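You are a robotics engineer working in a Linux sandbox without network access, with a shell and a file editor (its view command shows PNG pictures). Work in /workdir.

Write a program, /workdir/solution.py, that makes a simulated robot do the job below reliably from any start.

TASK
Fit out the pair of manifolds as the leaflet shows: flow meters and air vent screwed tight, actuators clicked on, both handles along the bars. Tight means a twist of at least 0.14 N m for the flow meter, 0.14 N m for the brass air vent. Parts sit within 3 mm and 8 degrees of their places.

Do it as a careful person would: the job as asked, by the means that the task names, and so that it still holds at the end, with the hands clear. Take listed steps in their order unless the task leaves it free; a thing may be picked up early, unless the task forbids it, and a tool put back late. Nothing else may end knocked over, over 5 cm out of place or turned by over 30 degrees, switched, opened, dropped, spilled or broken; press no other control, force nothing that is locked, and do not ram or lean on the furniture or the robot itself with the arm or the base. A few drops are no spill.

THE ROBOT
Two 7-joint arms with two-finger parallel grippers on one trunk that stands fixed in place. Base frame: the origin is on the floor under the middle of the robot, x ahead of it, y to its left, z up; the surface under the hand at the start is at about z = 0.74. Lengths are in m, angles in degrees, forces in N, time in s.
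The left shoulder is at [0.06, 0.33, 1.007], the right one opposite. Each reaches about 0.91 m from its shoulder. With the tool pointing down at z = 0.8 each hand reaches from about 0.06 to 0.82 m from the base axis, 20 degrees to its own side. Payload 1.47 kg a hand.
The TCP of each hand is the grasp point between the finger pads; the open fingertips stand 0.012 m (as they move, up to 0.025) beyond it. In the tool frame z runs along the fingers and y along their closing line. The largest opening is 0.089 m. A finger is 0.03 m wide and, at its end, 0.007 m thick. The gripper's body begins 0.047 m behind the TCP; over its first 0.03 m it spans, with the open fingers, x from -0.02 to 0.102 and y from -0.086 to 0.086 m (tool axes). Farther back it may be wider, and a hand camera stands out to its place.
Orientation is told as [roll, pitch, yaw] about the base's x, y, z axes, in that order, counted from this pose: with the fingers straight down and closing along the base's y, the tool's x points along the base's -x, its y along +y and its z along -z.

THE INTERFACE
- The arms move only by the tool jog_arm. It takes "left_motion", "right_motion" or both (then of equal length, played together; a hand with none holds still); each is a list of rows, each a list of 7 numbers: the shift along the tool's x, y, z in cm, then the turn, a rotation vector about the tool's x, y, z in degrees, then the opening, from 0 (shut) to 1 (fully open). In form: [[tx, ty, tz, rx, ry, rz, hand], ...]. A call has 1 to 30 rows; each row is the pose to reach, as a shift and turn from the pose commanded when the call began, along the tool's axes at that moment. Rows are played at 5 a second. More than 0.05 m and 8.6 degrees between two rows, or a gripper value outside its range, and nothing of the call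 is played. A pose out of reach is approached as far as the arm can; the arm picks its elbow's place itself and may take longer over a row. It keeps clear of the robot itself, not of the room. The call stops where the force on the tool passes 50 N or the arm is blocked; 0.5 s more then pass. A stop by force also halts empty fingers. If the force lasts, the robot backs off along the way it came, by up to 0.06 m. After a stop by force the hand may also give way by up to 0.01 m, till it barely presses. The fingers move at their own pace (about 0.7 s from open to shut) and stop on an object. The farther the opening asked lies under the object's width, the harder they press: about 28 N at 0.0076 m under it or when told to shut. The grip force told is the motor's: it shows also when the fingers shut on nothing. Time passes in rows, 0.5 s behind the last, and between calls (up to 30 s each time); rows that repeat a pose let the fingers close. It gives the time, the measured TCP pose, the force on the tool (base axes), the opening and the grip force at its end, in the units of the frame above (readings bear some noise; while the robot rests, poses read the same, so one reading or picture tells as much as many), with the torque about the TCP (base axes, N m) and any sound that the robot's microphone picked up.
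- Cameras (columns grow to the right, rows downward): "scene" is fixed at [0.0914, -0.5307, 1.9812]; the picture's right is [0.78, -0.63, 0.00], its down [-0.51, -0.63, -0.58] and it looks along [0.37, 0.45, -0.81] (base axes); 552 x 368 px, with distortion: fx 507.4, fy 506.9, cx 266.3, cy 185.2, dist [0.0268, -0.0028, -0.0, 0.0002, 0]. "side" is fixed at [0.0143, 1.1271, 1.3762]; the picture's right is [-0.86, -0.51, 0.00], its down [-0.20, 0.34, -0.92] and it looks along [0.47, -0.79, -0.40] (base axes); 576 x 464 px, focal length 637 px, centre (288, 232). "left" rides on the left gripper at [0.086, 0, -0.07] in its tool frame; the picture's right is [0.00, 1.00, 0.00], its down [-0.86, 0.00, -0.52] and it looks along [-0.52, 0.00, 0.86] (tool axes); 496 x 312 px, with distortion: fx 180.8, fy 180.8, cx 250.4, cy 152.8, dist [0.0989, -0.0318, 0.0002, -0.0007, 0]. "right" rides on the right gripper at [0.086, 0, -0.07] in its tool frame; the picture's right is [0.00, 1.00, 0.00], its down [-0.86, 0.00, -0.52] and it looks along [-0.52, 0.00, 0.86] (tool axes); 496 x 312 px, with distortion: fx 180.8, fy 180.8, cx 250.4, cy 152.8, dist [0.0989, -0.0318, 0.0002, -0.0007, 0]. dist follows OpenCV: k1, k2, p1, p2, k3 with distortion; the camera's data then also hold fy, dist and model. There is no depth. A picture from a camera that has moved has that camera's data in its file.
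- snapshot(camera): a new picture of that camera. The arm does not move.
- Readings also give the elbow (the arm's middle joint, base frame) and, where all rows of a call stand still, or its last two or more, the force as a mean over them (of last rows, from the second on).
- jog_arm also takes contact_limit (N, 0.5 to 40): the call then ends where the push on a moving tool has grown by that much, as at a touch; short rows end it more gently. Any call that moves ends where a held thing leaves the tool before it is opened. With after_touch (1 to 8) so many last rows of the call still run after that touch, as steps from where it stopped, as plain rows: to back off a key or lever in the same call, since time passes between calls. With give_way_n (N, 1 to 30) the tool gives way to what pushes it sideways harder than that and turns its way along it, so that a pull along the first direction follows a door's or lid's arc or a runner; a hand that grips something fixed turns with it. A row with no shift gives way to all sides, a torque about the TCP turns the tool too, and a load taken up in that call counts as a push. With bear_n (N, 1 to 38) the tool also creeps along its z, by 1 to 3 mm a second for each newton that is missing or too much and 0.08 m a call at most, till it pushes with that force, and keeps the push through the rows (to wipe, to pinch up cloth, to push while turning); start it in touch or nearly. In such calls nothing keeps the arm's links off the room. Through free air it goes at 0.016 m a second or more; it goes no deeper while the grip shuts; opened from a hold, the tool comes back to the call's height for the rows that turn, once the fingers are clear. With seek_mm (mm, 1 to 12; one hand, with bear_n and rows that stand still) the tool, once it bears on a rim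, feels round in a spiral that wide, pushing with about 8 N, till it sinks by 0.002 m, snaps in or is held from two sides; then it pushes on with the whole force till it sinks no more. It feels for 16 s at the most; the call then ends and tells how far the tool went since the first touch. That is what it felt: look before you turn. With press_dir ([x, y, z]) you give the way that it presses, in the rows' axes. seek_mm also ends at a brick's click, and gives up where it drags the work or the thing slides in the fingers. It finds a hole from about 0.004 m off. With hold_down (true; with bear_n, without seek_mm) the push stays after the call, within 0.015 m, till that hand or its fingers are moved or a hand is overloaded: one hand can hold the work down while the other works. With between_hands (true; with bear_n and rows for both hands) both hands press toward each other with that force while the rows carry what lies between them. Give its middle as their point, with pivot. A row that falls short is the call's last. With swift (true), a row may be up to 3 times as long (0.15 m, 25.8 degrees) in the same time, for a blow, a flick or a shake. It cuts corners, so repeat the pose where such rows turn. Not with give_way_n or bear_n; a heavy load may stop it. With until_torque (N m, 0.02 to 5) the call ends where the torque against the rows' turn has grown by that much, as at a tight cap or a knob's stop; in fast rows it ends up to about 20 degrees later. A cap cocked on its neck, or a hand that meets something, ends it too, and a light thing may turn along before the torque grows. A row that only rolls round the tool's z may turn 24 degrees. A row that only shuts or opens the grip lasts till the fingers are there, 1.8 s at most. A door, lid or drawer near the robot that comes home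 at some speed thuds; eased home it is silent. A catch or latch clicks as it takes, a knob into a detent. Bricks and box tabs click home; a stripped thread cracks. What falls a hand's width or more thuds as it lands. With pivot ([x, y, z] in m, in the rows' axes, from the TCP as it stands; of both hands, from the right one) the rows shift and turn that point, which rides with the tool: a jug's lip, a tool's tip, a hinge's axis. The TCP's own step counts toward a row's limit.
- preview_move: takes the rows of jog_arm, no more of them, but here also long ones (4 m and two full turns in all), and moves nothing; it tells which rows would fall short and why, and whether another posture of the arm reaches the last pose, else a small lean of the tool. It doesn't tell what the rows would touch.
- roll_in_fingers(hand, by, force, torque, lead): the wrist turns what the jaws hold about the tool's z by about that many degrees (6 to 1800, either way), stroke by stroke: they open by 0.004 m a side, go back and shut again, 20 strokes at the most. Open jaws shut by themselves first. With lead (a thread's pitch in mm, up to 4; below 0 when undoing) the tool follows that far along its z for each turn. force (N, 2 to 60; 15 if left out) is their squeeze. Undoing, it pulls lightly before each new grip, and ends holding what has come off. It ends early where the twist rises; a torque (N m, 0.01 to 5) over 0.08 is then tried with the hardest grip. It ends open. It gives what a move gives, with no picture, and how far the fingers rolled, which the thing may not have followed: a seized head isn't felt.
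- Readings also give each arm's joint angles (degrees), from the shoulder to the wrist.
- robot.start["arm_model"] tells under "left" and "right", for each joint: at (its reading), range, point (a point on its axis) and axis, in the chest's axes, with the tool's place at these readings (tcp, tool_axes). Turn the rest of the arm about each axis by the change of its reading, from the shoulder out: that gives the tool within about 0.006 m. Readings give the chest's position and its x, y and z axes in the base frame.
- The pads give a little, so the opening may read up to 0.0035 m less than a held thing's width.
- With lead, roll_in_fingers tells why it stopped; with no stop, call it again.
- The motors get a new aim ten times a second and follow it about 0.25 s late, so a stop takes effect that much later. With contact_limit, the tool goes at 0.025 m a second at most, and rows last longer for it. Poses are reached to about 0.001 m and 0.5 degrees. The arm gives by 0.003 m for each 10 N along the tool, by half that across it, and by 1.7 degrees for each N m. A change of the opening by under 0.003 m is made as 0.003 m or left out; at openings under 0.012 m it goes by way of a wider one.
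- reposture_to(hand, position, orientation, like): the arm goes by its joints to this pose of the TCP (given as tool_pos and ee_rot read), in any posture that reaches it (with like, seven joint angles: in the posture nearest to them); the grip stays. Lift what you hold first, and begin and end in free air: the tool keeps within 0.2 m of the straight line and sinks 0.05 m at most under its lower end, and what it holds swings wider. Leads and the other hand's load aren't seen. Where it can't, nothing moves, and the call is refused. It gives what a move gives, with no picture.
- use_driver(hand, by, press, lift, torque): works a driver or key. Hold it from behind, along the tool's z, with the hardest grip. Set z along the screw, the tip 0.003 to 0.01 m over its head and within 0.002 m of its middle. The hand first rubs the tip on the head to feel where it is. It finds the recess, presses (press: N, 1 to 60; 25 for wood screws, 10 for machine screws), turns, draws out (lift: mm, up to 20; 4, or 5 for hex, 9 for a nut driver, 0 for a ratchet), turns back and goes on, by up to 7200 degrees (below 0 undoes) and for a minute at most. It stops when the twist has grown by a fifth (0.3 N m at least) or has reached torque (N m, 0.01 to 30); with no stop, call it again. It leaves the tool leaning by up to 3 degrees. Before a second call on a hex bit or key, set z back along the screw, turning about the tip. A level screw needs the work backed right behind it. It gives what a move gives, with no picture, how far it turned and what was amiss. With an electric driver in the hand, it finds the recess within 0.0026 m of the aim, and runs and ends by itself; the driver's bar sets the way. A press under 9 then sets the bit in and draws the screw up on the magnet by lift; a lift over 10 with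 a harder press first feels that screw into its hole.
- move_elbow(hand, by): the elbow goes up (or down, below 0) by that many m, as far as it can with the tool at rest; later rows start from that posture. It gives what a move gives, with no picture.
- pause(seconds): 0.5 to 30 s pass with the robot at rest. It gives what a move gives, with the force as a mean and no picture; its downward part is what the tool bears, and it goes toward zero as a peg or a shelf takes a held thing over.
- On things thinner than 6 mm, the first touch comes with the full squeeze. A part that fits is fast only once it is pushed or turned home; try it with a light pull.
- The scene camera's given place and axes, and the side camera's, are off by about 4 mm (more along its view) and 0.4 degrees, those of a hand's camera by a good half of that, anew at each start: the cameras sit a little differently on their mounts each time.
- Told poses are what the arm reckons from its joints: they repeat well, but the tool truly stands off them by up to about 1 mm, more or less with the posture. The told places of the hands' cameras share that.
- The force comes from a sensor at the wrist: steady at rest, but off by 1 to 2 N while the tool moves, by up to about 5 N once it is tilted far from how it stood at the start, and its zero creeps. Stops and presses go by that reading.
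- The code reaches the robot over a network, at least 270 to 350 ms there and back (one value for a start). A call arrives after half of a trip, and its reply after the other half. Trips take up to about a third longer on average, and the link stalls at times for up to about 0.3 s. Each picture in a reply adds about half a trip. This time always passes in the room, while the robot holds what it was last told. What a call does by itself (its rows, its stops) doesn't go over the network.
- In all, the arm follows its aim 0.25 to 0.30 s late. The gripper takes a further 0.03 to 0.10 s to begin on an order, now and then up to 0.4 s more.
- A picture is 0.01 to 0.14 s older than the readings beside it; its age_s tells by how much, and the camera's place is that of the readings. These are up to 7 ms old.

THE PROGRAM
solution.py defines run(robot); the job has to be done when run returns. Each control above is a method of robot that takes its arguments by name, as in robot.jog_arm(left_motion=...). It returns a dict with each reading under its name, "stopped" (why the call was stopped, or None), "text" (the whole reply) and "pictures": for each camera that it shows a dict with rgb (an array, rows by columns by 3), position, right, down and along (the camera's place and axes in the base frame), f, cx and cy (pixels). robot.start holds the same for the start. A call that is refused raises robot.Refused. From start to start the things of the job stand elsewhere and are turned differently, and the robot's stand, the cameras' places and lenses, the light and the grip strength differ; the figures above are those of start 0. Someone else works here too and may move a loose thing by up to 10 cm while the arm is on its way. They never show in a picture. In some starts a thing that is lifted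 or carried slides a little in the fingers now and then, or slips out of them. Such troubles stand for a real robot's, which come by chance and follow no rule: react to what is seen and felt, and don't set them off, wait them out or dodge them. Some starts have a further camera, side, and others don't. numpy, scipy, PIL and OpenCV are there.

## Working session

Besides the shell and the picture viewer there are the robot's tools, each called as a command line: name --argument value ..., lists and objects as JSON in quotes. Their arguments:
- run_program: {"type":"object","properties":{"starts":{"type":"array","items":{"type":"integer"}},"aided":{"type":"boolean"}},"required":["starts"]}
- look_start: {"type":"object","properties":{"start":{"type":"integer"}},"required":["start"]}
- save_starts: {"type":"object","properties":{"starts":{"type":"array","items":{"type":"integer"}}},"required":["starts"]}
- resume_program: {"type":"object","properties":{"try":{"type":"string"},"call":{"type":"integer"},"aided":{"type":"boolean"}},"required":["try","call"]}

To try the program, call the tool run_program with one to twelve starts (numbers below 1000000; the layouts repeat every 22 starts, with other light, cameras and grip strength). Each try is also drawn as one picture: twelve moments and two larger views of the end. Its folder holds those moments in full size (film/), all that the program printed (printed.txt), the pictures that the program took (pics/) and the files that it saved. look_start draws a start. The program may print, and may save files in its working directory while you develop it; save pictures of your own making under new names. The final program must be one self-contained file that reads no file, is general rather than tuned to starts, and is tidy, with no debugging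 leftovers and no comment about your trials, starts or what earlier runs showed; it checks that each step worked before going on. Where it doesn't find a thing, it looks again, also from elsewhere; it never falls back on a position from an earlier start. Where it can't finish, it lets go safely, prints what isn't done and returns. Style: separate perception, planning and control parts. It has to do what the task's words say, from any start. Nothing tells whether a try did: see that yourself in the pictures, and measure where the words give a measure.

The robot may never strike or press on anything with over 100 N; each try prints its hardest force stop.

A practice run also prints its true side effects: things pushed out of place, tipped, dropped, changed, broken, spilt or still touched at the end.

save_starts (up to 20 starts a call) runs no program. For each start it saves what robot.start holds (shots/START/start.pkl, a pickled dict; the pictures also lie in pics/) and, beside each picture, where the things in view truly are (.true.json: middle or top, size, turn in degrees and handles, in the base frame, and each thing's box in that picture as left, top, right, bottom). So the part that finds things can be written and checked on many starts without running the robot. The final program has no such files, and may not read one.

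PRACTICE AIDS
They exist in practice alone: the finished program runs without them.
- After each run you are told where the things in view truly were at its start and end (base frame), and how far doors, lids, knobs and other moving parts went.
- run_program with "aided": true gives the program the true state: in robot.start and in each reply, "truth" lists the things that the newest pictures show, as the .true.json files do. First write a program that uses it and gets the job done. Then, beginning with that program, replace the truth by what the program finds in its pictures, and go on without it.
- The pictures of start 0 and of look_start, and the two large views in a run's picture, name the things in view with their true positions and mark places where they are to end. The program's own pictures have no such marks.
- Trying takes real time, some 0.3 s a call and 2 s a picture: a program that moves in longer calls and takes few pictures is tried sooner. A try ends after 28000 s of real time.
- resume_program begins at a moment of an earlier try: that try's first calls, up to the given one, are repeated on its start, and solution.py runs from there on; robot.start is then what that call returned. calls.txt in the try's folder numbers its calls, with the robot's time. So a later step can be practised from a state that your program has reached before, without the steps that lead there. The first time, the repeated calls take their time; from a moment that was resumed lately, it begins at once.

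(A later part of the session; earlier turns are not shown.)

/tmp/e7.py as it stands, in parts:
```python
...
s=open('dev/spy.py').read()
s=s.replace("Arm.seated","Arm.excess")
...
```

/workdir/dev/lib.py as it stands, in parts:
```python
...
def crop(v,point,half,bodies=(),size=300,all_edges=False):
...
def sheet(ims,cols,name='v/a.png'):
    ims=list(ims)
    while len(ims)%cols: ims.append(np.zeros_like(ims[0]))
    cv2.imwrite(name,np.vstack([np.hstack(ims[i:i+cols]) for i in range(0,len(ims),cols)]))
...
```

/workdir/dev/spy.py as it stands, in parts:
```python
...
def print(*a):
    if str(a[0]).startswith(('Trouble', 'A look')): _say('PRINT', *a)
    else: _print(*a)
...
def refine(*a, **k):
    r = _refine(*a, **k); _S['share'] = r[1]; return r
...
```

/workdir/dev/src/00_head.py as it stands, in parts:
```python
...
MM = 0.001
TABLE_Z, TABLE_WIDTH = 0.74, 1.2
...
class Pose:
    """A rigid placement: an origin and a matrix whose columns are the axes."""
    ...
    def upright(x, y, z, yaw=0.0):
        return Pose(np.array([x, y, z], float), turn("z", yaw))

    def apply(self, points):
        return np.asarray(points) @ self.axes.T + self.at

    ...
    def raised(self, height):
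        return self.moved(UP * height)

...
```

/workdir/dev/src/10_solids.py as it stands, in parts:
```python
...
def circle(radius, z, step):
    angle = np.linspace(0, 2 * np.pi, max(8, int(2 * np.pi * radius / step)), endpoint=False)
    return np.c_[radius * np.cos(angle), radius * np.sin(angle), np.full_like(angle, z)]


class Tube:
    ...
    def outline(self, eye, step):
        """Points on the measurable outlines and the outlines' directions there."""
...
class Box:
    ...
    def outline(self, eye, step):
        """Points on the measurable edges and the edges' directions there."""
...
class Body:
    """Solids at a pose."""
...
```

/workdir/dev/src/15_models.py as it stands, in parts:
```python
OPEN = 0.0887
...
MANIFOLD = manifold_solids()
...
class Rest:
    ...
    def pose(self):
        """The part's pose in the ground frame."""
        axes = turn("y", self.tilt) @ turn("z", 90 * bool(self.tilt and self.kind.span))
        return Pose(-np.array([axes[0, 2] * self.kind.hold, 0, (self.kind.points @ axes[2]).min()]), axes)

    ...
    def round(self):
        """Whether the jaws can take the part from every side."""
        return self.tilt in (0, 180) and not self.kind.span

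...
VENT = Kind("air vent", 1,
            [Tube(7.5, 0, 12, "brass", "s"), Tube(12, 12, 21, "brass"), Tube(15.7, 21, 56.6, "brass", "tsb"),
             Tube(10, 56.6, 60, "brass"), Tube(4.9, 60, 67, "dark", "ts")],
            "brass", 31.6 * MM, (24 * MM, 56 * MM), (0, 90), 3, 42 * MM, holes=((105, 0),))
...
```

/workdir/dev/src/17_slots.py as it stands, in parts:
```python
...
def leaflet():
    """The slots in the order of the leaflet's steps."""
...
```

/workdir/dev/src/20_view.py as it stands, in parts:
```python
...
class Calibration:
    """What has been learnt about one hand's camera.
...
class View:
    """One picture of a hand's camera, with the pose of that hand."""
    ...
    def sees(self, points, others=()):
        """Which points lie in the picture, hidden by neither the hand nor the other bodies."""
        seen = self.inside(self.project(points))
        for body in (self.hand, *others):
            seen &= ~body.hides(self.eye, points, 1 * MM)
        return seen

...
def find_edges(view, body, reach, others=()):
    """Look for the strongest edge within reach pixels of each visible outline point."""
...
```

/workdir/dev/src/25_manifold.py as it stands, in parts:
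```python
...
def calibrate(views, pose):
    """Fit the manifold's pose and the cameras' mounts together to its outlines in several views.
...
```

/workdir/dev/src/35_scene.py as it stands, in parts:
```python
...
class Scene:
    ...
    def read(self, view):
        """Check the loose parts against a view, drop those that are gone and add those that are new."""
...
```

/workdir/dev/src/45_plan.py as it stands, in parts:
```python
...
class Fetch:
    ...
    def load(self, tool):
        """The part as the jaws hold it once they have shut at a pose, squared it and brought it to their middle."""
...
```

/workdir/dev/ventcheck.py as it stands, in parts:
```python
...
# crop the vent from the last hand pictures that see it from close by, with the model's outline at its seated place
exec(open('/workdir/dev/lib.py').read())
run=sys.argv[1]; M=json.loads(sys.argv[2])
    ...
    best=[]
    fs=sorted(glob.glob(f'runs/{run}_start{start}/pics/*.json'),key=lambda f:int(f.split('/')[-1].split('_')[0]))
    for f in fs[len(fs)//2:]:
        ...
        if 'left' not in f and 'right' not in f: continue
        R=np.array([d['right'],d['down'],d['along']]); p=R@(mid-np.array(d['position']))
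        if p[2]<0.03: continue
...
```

```bash
cd /workdir && cat > dev/vent2.py <<'E'
import sys,json,glob,cv2,numpy as np
exec(open('/workdir/dev/lib.py').read())
folder=sys.argv[1]; x,y=json.loads(sys.argv[2]); lo=int(sys.argv[3]); hi=int(sys.argv[4]) if len(sys.argv)>4 else 9999
slot=[s for s in leaflet() if s.kind is VENT][0]
man=Pose.upright(x,y,TABLE_Z); pose=man@slot.place; mid=pose.apply(VENT.centre*0.7)
ims=[]
fs=sorted(glob.glob(f'runs/{folder}/pics/*.json'),key=lambda f:int(f.split('/')[-1].split('_')[0]))
for f in fs:
    n=int(f.split('/')[-1].split('_')[0])
    if not lo<=n<=hi or ('left' not in f and 'right' not in f): continue
    d=json.load(open(f)); eye=np.array(d['position'])
    R=np.array([d['right'],d['down'],d['along']]); p=R@(mid-eye)
    if p[2]<0.03 or np.linalg.norm(p)>0.27: continue
    K=np.array([[d['f'],0,d['cx']],[0,d.get('fy',d['f']),d['cy']],[0,0,1]]); D=np.array(d['dist'],float)
    pr=lambda P:cv2.projectPoints((P-eye)@R.T,np.zeros(3),np.zeros(3),K,D)[0].reshape(-1,2)
    uv=pr(mid[None])[0]
    if not(10<uv[0]<486 and 10<uv[1]<300) or np.hypot(p[0],p[1])/p[2]>1.5: continue
    im=cv2.imread(f[:-5]+'.png'); r=0.065*d['f']/p[2]; size=310; sc=size/2/r
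    A=np.array([[sc,0,size/2-sc*uv[0]],[0,sc,size/2-sc*uv[1]]])
    c=cv2.warpAffine((255*(im/255)**0.75).astype(np.uint8),A,(size,size),flags=cv2.INTER_CUBIC)
    for b,col in ((Body(VENT.solids,pose),(0,255,0)),(Body([s for s in MANIFOLD if s.edges and abs(s.pose.at[1]+0.18)<0.04 and s.pose.at[0]>0 and s.pose.at[2]>0.05],man),(255,0,255))):
        pts,_=b.outline(eye,0.004)
        for u in pr(b.pose.apply(pts))*sc+A[:,2]: cv2.circle(c,(int(round(u[0])),int(round(u[1]))),1,col,-1)
    cv2.putText(c,f.split('/')[-1][:-5],(3,14),0,0.45,(255,255,0),1)
    ims.append(c)
sheet(ims[:20],5)
E
python dev/vent2.py 034_start81 [0.655,0.0255] 405
```

```text
(no output)
```

View /workdir/v/a.png

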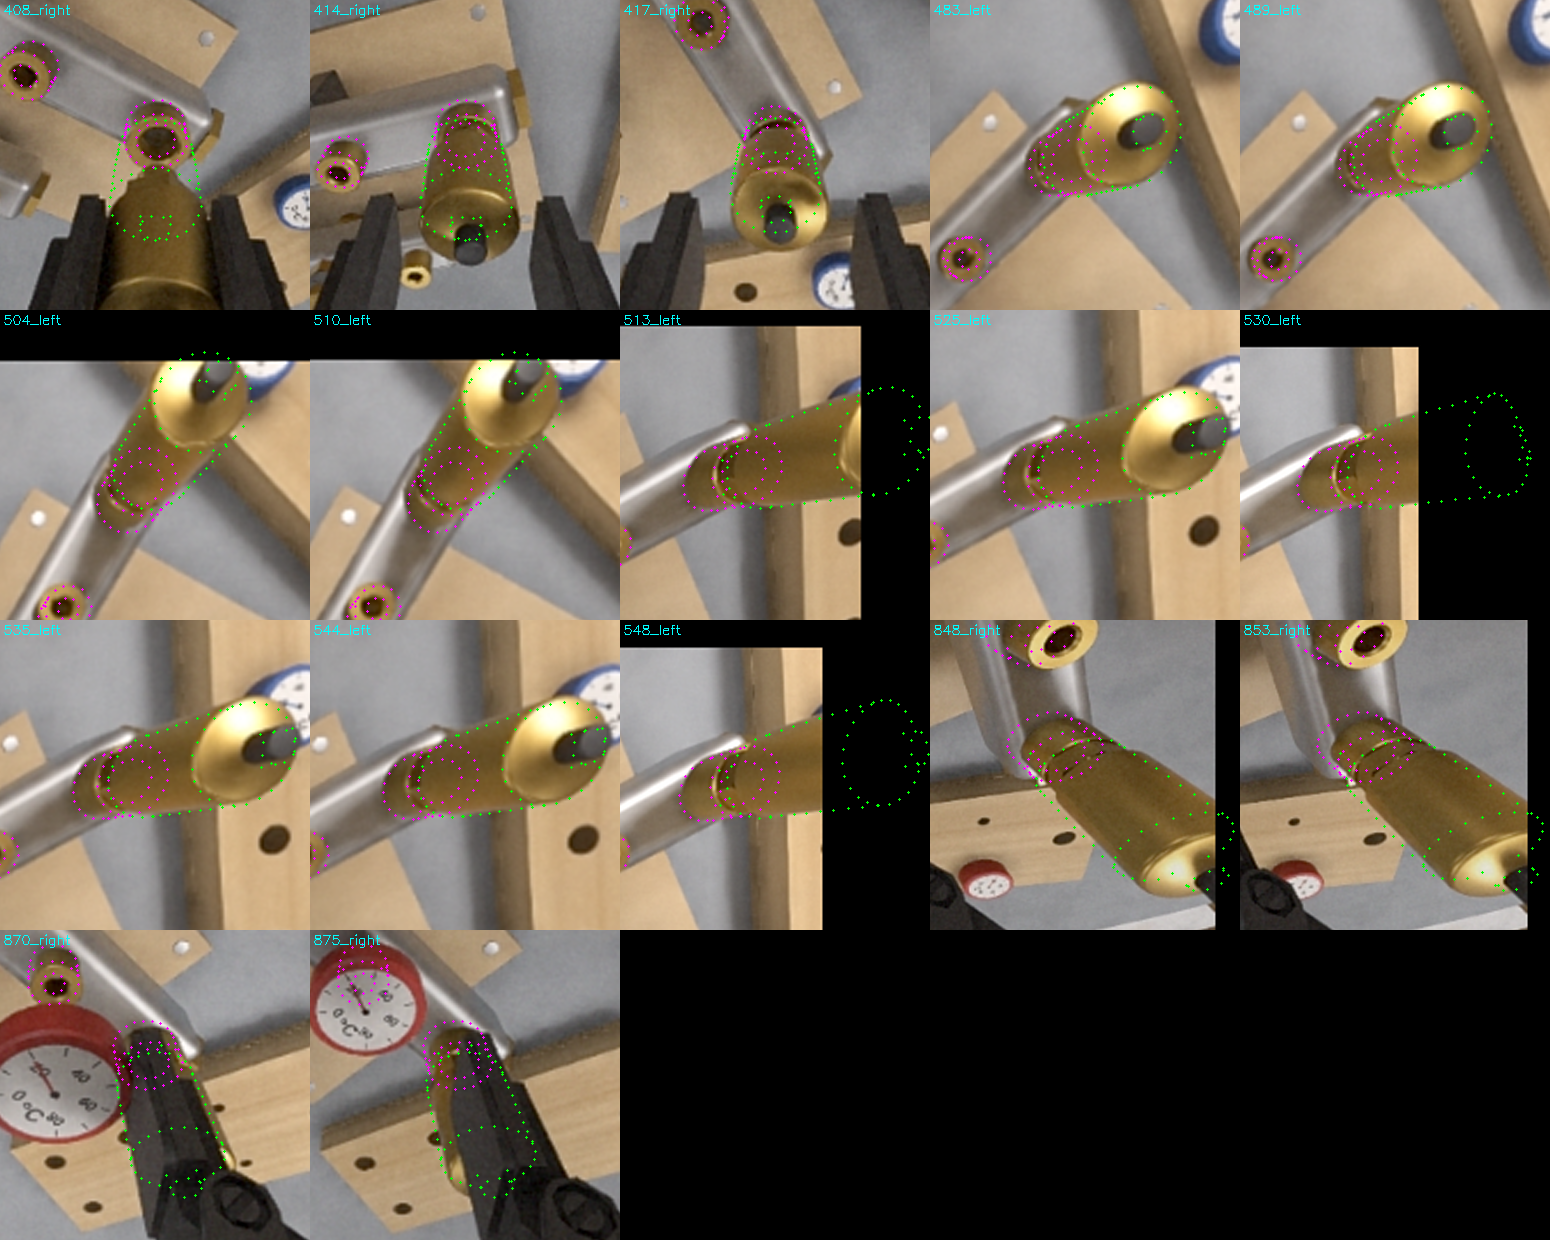

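```bash
cd /workdir && cat dev/src/20_view.py dev/src/25_manifold.py | head -330
```

```text
# ======================================================================
# Perception
# ======================================================================

WORK_AREA = np.array([[0.30, -0.62], [1.00, 0.72]])
SIGHT = 0.42
LEAST_GAIN = 80
HAND_MARGIN = 2 * MM


@dataclass
class Calibration:
    """What has been learnt about one hand's camera.

    mount corrects its told place: a shift along its own axes, then a rotation
    vector in degrees. table is the colour in which it shows the table.
    """
    mount: np.ndarray = field(default_factory=lambda: np.zeros(6))
    table: np.ndarray = None


def ramp(values, low, high):
    return np.clip((values - low) / (high - low), 0, 1)


def colour_maps(image, table):
    """For each colour, how well each pixel fits it, from 0 to 1."""
    tones = np.log(cv2.GaussianBlur(image, (0, 0), 0.6) / table.astype(np.float32) + 0.06)
    red, blue, light = tones[..., 0] - tones[..., 1], tones[..., 2] - tones[..., 1], tones.mean(-1)
    warm = red - blue
    grey = ramp(warm, 0.45, 0.3) * ramp(warm, -0.25, -0.12)
    pale = grey * np.maximum(ramp(warm, 0.02, 0.08) * ramp(light, -1.0, -0.6), ramp(light, 0.15, 0.4))
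    plain = ramp(np.abs(warm), 0.16, 0.07) * ramp(light, 0.5, 0.3) * ramp(light, -0.85, -0.5)
    return {"red": ramp(red, 0.3, 0.6) * ramp(red + blue, -0.05, 0.15),
            "blue": ramp(warm, -0.06, -0.26) * ramp(blue, 0.03, 0.13),
            "brass": ramp(blue, -0.44, -0.6) * ramp(red + blue, 0.0, -0.2),
            "wood": ramp(blue, -0.15, -0.25) * ramp(blue, -0.6, -0.46) * ramp(red, 0.42, 0.32),
            "dark": ramp(light, -0.3, -0.7) * ramp(warm, 0.72, 0.52) * ramp(warm, -0.15, 0.0),
            "pale": pale, "table": plain, "clear": np.maximum(pale, plain)}


@lru_cache(maxsize=4)
def pixel_rays(shape, focal, centre, lens):
    """The ray of every pixel in the camera's axes, scaled to a depth of 1."""
    matrix = np.array([[focal[0], 0, centre[0]], [0, focal[1], centre[1]], [0, 0, 1]])
    pixels = np.indices(shape)[::-1].transpose(1, 2, 0).reshape(-1, 1, 2).astype(float)
    flat = cv2.undistortPointsIter(pixels, matrix, np.array(lens), None, None, (3, 20, 1e-6))
    return np.dstack([flat.reshape(*shape, 2), np.ones(shape)]).astype(np.float32)


class View:
    """One picture of a hand's camera, with the pose of that hand."""

    def __init__(self, picture, opening, calibration):
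        self.image = picture["rgb"].astype(np.float32)
        axes = squared([picture[name] for name in ("right", "down", "along")])
        self.told = Pose(np.array(picture["position"], float), axes)
        self.focal = np.array([picture["f"], picture.get("fy", picture["f"])])
        self.centre = np.array([picture["cx"], picture["cy"]])
        self.lens = np.array(picture.get("dist", np.zeros(5)), float)
        self.tool, self.calibration = self.told @ CAMERA.inverse(), calibration
        self.hand = Body([*finger_solids(opening), PALM], self.tool)

    @cached_property
    def colours(self):
        return colour_maps(self.image, self.calibration.table)

    def camera(self, mount=None):
        mount = self.calibration.mount if mount is None else mount
        return self.told @ Pose(mount[:3], turn_about(mount[3:]))

    @property
    def eye(self):
        return self.camera().at

    def project(self, points, mount=None):
        local = self.camera(mount).local(points)
        depth = np.maximum(local[..., 2], 1e-4)
        x, y = local[..., 0] / depth, local[..., 1] / depth
        k1, k2, p1, p2, k3 = self.lens
        r2 = np.minimum(x * x + y * y, 2.8)
        gain = 1 + r2 * (k1 + r2 * (k2 + r2 * k3))
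        warped = np.stack([x * gain + 2 * p1 * x * y + p2 * (r2 + 2 * x * x),
                           y * gain + p1 * (r2 + 2 * y * y) + 2 * p2 * x * y], -1)
        return warped * self.focal + self.centre

    def rays(self):
        local = pixel_rays(self.image.shape[:2], tuple(self.focal), tuple(self.centre), tuple(self.lens))
        return local @ self.camera().axes.T.astype(np.float32)

    def inside(self, pixels, margin=2):
        rows, columns = self.image.shape[:2]
        return ((pixels >= margin) & (pixels <= np.array([columns, rows]) - 1 - margin)).all(-1)

    def sees(self, points, others=()):
        """Which points lie in the picture, hidden by neither the hand nor the other bodies."""
        seen = self.inside(self.project(points))
        for body in (self.hand, *others):
            seen &= ~body.hides(self.eye, points, 1 * MM)
        return seen

    def shows(self, body, others):
        """Whether enough of a body's outline lies in sight to measure by."""
        return self.sees(body.pose.apply(body.outline(self.eye, 2 * MM)[0]), others).sum() > 25

    def pixel_size(self, point):
        return float(np.linalg.norm(point - self.eye) / self.focal[0])


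def sample(image, pixels, method=cv2.INTER_CUBIC):
    """Interpolated values of an image at an array of pixels."""
    flat = pixels.reshape(-1, 2).astype(np.float32)
    padded = np.vstack([flat, np.zeros((256 - len(flat) % 256, 2), np.float32)]).reshape(-1, 256, 2)
    values = cv2.remap(image, padded[..., 0], padded[..., 1], method, borderMode=cv2.BORDER_REPLICATE)
    return values.reshape(-1, *image.shape[2:])[:len(flat)].reshape(*pixels.shape[:-1], *image.shape[2:])


@dataclass
class Edges:
    """Outline points of a body and where a picture shows an edge across each."""
    view: View
    points: np.ndarray
    normals: np.ndarray
    found: np.ndarray
    weights: np.ndarray

    def misses(self, pose, mount=None):
        """Distances in pixels between the outline at this pose and the edges."""
        return ((self.view.project(pose.apply(self.points), mount) - self.found) * self.normals).sum(1)

    def fits(self, pose):
        """Which outline points lie on a clear edge at this pose."""
        return (np.abs(self.misses(pose)) < 0.8) & (self.weights > 0.2)


CONTRAST = np.array([[0.33, 0.5, 0.17], [0.9, -0.9, 0.0], [0.45, 0.45, -0.9]], np.float32).T


def find_edges(view, body, reach, others=()):
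    """Look for the strongest edge within reach pixels of each visible outline point."""
    step = max(1.2 * MM, 2.5 * view.pixel_size(body.pose.at))
    points, tangents = body.outline(view.eye, step)
    seen = view.sees(body.pose.apply(points), others)
    points, tangents = points[seen], tangents[seen]
    pixels = view.project(body.pose.apply(points))
    along = view.project(body.pose.apply(points + 1e-4 * tangents)) - pixels
    along /= np.linalg.norm(along, axis=1, keepdims=True) + 1e-12
    normals = along[:, ::-1] * [1, -1]
    if not len(points):
        return Edges(view, points, normals, pixels, np.zeros(0))
    offsets = np.arange(-reach - 0.75, reach + 0.76, 0.25)
    line = pixels[:, None] + offsets[:, None] * normals[:, None]
    profile = np.mean([sample(view.image, line + shift * along[:, None]) for shift in (-0.8, 0, 0.8)], 0) @ CONTRAST
    slope = np.linalg.norm(profile[:, 4:] - profile[:, :-4], axis=2)
    offsets = offsets[2:-2]
    peaks = np.where((slope[:, 1:-1] >= slope[:, :-2]) & (slope[:, 1:-1] >= slope[:, 2:]), slope[:, 1:-1], 0)
    best = (peaks * np.exp(-0.5 * (offsets[1:-1] / reach) ** 2)).argmax(1)
    row = np.arange(len(best))
    before, top, after = (slope[row, best + k] for k in range(3))
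    offset = offsets[best + 1] + 0.125 * np.clip((after - before) / (2 * top - before - after + 1e-6), -1, 1)
    weights = np.clip((peaks[row, best] - 3) / 12, 0, 1)
    return Edges(view, points, normals, pixels + offset[:, None] * normals, weights)


def soften(misses, scale=0.5):
    """Residuals whose squares grow only slowly for outliers."""
    return np.sign(misses) * np.sqrt(np.log1p((misses / scale) ** 2))


def refine(views, body, frame, slack, others=(), reaches=(3, 2, 1.5)):
    """Move a body until its outlines lie on the views' edges.

    slack is the doubt in its pose: millimetres along and degrees about the
    axes of frame. Returns the pose and the share of the outline points that fit.
    """
    def posed(values):
        change = values * slack
        return body.pose.spun(turn_about(frame.axes @ change[3:]), frame.at).moved(frame.axes @ change[:3] * MM)

    values = np.zeros(6)
    for reach in reaches:
        found = [find_edges(view, Body(body.solids, posed(values)), reach, others) for view in views]
        values = least_squares(
            lambda v: np.concatenate([0.7 * e.weights * soften(e.misses(posed(v)), reach / 3) for e in found] + [v]),
            values, max_nfev=8).x
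    pose = posed(values)
    fits = np.concatenate([edges.fits(pose) for edges in found])
    return pose, fits.sum() / max(len(fits), 10)



MOUNT_UNITS = np.array([MM, MM, MM, 1, 1, 1])


def table_colour(views):
    """The commonest colour of the work area, which is the table's."""
    points = np.stack(np.meshgrid(*np.linspace(*WORK_AREA, 90).T, [TABLE_Z]), -1).reshape(-1, 3)
    colours = np.vstack([sample(view.image, view.project(points[view.sees(points)])) for view in views])
    tones = np.log(np.maximum(colours, 1))
    centre = np.median(tones, axis=0)
    for _ in range(5):
        off = tones - centre
        near = (np.abs(off.mean(1)) < 0.3) & (np.ptp(off, axis=1) < 0.2)
        centre = np.median(tones[near], axis=0) if near.any() else centre
    return np.exp(centre)


def manifold_marks():
    """Groups of points on the manifold: their colour, height, places and weight."""
    def around(x, ys, radius):
        return np.vstack([[x, y] + circle(radius, 0, radius)[:, :2] for y in ys])

    gaps = (60, 0, -60, -120)
    return [("brass", PORT_TOP, around(FLOW_X, (*CIRCUIT_YS, VENT_Y), 11), 1.0),
            ("brass", SEAT_TOP, around(RETURN_X, CIRCUIT_YS, 7), 1.0),
            ("pale", BAR_TOPS[FLOW_X], around(FLOW_X, gaps, 6), 0.5),
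            ("pale", BAR_TOPS[RETURN_X], around(RETURN_X, gaps, 6), 0.5),
            ("red", BAR_TOPS[FLOW_X] + 3, around(FLOW_X, [111], 4), 0.5),
            ("blue", BAR_TOPS[RETURN_X] + 3, around(RETURN_X, [111], 4), 0.5)]


def spot_manifold(view):
    """The pose at which the manifold's colours fit a view best, and how well, from 0 to 1."""
    step, margin = 3 * MM, 85
    xs, ys = (np.arange(low - margin * step, high + margin * step, step) for low, high in ((0.45, 0.85), (-0.3, 0.3)))
    grid = np.stack(np.meshgrid(xs, ys, indexing="ij"), -1)
    marks, maps = manifold_marks(), []
    for colour, height, _, _ in marks:
        pixels = view.project(np.dstack([grid, np.full(grid.shape[:2], TABLE_Z + height * MM)]))
        maps.append(cv2.blur(sample(view.colours[colour], pixels) * view.inside(pixels), (3, 3)))
    best = (-1.0, None)
    for yaw in np.arange(-30, 30.1, 1.5):
        score = 0
        for (_, _, places, weight), evidence in zip(marks, maps):
            for i, j in np.round(places * MM @ turn("z", yaw)[:2, :2].T / step).astype(int):
                score = score + weight / len(places) * evidence[margin + i:i - margin, margin + j:j - margin]
        i, j = np.unravel_index(score.argmax(), score.shape)
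        if score[i, j] > best[0]:
            best = (score[i, j], Pose.upright(xs[margin + i], ys[margin + j], TABLE_Z, yaw))
    return best[1], best[0] / sum(mark[3] for mark in marks)


def shifted(pose, change):
    """A pose after a shift in millimetres and a turn about the vertical."""
    return Pose(pose.at + change[:3] * MM, turn("z", change[3]) @ pose.axes)


def calibrate(views, pose):
    """Fit the manifold's pose and the cameras' mounts together to its outlines in several views.

    Returns the pose and the share of the outline points that found their edge.
    """
    calibrations = list({id(view.calibration): view.calibration for view in views}.values())
    slot = {id(calibration): 3 + 6 * k for k, calibration in enumerate(calibrations)}
    spread = np.tile([3, 3, 3, 0.3, 0.3, 0.3], len(calibrations))
    start, values = pose, np.r_[0, 0, 0, np.concatenate([c.mount / MOUNT_UNITS for c in calibrations])]

    def residuals(values, found, scale):
        pose = shifted(start, np.insert(values[:3], 2, 0))
        mounts = [values[slot[id(edges.view.calibration)]:][:6] * MOUNT_UNITS for edges in found]
        misses = [0.2 * edges.weights * soften(edges.misses(pose, mount), scale) for edges, mount in zip(found, mounts)]
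        return np.concatenate([*misses, values[3:] / spread])

    for reach in (7, 6, 5, 4, 3, 2.5, 2, 1.5):
        found = [find_edges(view, Body(MANIFOLD, pose), reach) for view in views]
        values = least_squares(residuals, values, max_nfev=6, args=(found, reach / 3)).x
        pose = shifted(start, np.insert(values[:3], 2, 0))
        for calibration in calibrations:
            calibration.mount = values[slot[id(calibration)]:][:6] * MOUNT_UNITS
    return pose, float(np.concatenate([edges.fits(pose) for edges in found]).mean())
```

```bash
cd /workdir && cat > dev/ventmeasure.py <<'E'
"""ventmeasure.py RUN start:x,y ... : the vent's offset from its seated place, by calibrated hand pictures taken after it was screwed in"""
import sys,json,glob,cv2,numpy as np
exec(open('/workdir/dev/lib.py').read())
run=sys.argv[1]; slot=[s for s in leaflet() if s.kind is VENT][0]; ims=[]
for arg in sys.argv[2:]:
    start,xy=arg.split(':'); x,y=map(float,xy.split(','))
    C={'left':Calibration(),'right':Calibration()}; V=[]
    for f in sorted(glob.glob(f'runs/{run}_start{start}/pics/*.json'),key=lambda f:int(f.split('/')[-1].split('_')[0])):
        n,h=f.split('/')[-1][:-5].split('_'); n=int(n)
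        if n==0 or h not in C: continue
        d=json.load(open(f)); d['rgb']=cv2.imread(f[:-5]+'.png')[...,::-1]
        V.append((n,h,View(d,OPEN,C[h])))
    first=[v for n,h,v in V if h=='right'][:4]+[v for n,h,v in V if h=='left'][:4]
    man,share=calibrate(first,Pose.upright(x,y,TABLE_Z))
    pose=man@slot.place
    # the last long run of calls without a picture is the vent's screwing
    gaps=[b[0] for a,b in zip(V,V[1:]) if b[0]-a[0]>35]
    late=[(n,h,v) for n,h,v in V if n>=gaps[-1]]
    body=Body(VENT.solids,pose); others=[Body(MANIFOLD,man)]
    use=[(n,h,v) for n,h,v in late if np.linalg.norm(v.eye-pose.at)<0.25 and v.sees(pose.apply(body.outline(v.eye,2*MM)[0]),others).sum()>70]
    use=use[-14:]
    res=[]
    for dz in (-2,0,2,4,6):
        p,s=refine([v for _,_,v in use],Body(VENT.solids,pose.raised(dz*MM)),pose,(1,1,3,2,2,0.01),others)
        res.append((s,p))
    s,p=max(res,key=lambda r:r[0])
    print(start,'screwings',len(gaps),'views',len(use),'last',use[-1][0],'of',V[-1][0],'fit %.2f'%s,'offset mm',np.round((p.at-pose.at)/MM,1),'tilt %.1f'%p.tilt,flush=True)
    n,h,v=max(use,key=lambda u:find_edges(u[2],body,2,others).weights.sum()/np.linalg.norm(u[2].eye-pose.at))
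    c=crop(v,pose.apply(VENT.centre*0.8),0.055,[body],size=300); cv2.putText(c,f'{start} {n}_{h}',(3,14),0,0.45,(255,255,0),1); ims.append(c)
sheet(ims,4)
E
export OMP_NUM_THREADS=1; time python dev/ventmeasure.py 034 100:0.605,-0.025 101:0.605,0.175 80:0.655,0.125 81:0.655,0.025 82:0.655,0.025 83:0.655,0.025 84:0.605,-0.025 85:0.655,0.025 86:0.655,0.025 87:0.655,0.025 88:0.655,0.025 89:0.655,0.025
```

```text
100 screwings 5 views 6 last 706 of 811 fit 0.69 offset mm [-0.4 -0.3  1.3] tilt 0.7
101 screwings 5 views 6 last 730 of 775 fit 0.61 offset mm [ 0.  -0.1 -0.1] tilt 0.2
80 screwings 5 views 6 last 732 of 776 fit 0.61 offset mm [-0.7 -0.3  0.4] tilt 0.4
81 screwings 5 views 6 last 875 of 917 fit 0.60 offset mm [ 0.  -0.2  0.1] tilt 0.4
82 screwings 5 views 10 last 735 of 782 fit 0.53 offset mm [ 0.7  0.  -0.4] tilt 0.6
83 screwings 5 views 8 last 735 of 841 fit 0.51 offset mm [ 0.3 -0.1 -0.4] tilt 0.2
84 screwings 5 views 6 last 759 of 806 fit 0.61 offset mm [ 0.5 -0.2  0.2] tilt 0.4
85 screwings 5 views 5 last 834 of 879 fit 0.66 offset mm [-0.4 -0.   0.8] tilt 0.4
86 screwings 5 views 6 last 723 of 770 fit 0.62 offset mm [ 0.3 -0.1  1. ] tilt 0.6
87 screwings 5 views 6 last 815 of 857 fit 0.61 offset mm [ 0.1 -0.3 -0.1] tilt 0.3
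88 screwings 5 views 4 last 708 of 754 fit 0.61 offset mm [0.8 1.1 2.7] tilt 1.0
89 screwings 5 views 6 last 731 of 775 fit 0.82 offset mm [0.1 0.5 0.3] tilt 0.9
real	0m29.245s
user	0m28.151s
sys	0m0.571s
```

View /workdir/v/a.png

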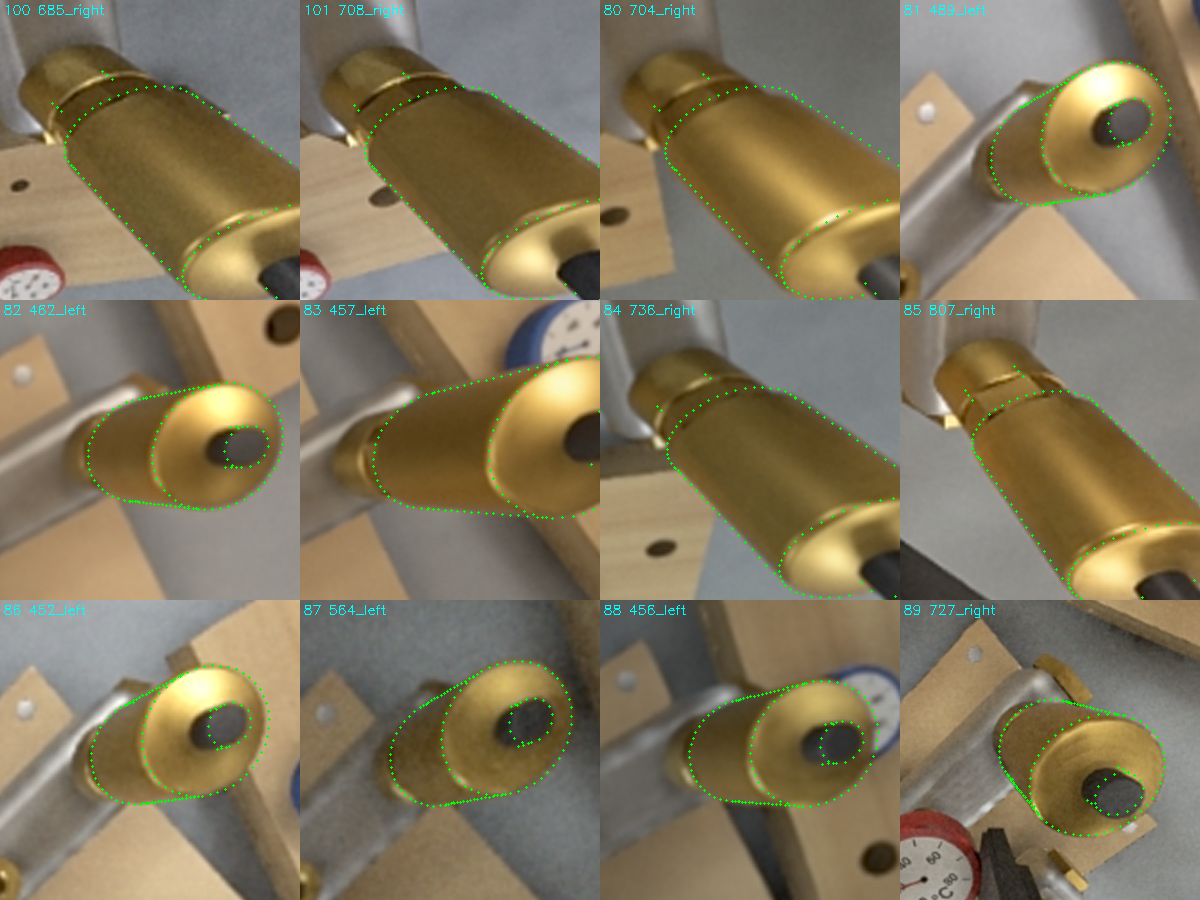

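```bash
cd /workdir && export OMP_NUM_THREADS=1; sed -e 's/sum()>70/sum()>30/' -e 's/^    n,h,v=max(use.*/    ims+=[crop(v,pose.apply(VENT.centre*0.5),0.045,[body],size=300) for n,h,v in use[-8:]]; print([(n,h) for n,h,v in use[-8:]]); continue/' dev/ventmeasure.py > /tmp/vm.py && python /tmp/vm.py 034 88:0.655,0.025; for s in 88 89 86; do ls runs/034_start$s/pics | grep png | awk -F_ '{n=$1+0; if (n-p>35) printf "%d ", n-p; p=n} END{print ""}'; done
```

```text
88 screwings 5 views 8 last 708 of 754 fit 0.56 offset mm [ 0.4 -0.5 -0.4] tilt 1.1
[(449, 'left'), (456, 'left'), (475, 'left'), (668, 'right'), (680, 'right'), (685, 'right'), (703, 'right'), (708, 'right')]
59 54 49 50 52 
61 55 51 51 53 
61 55 51 50 53 
```

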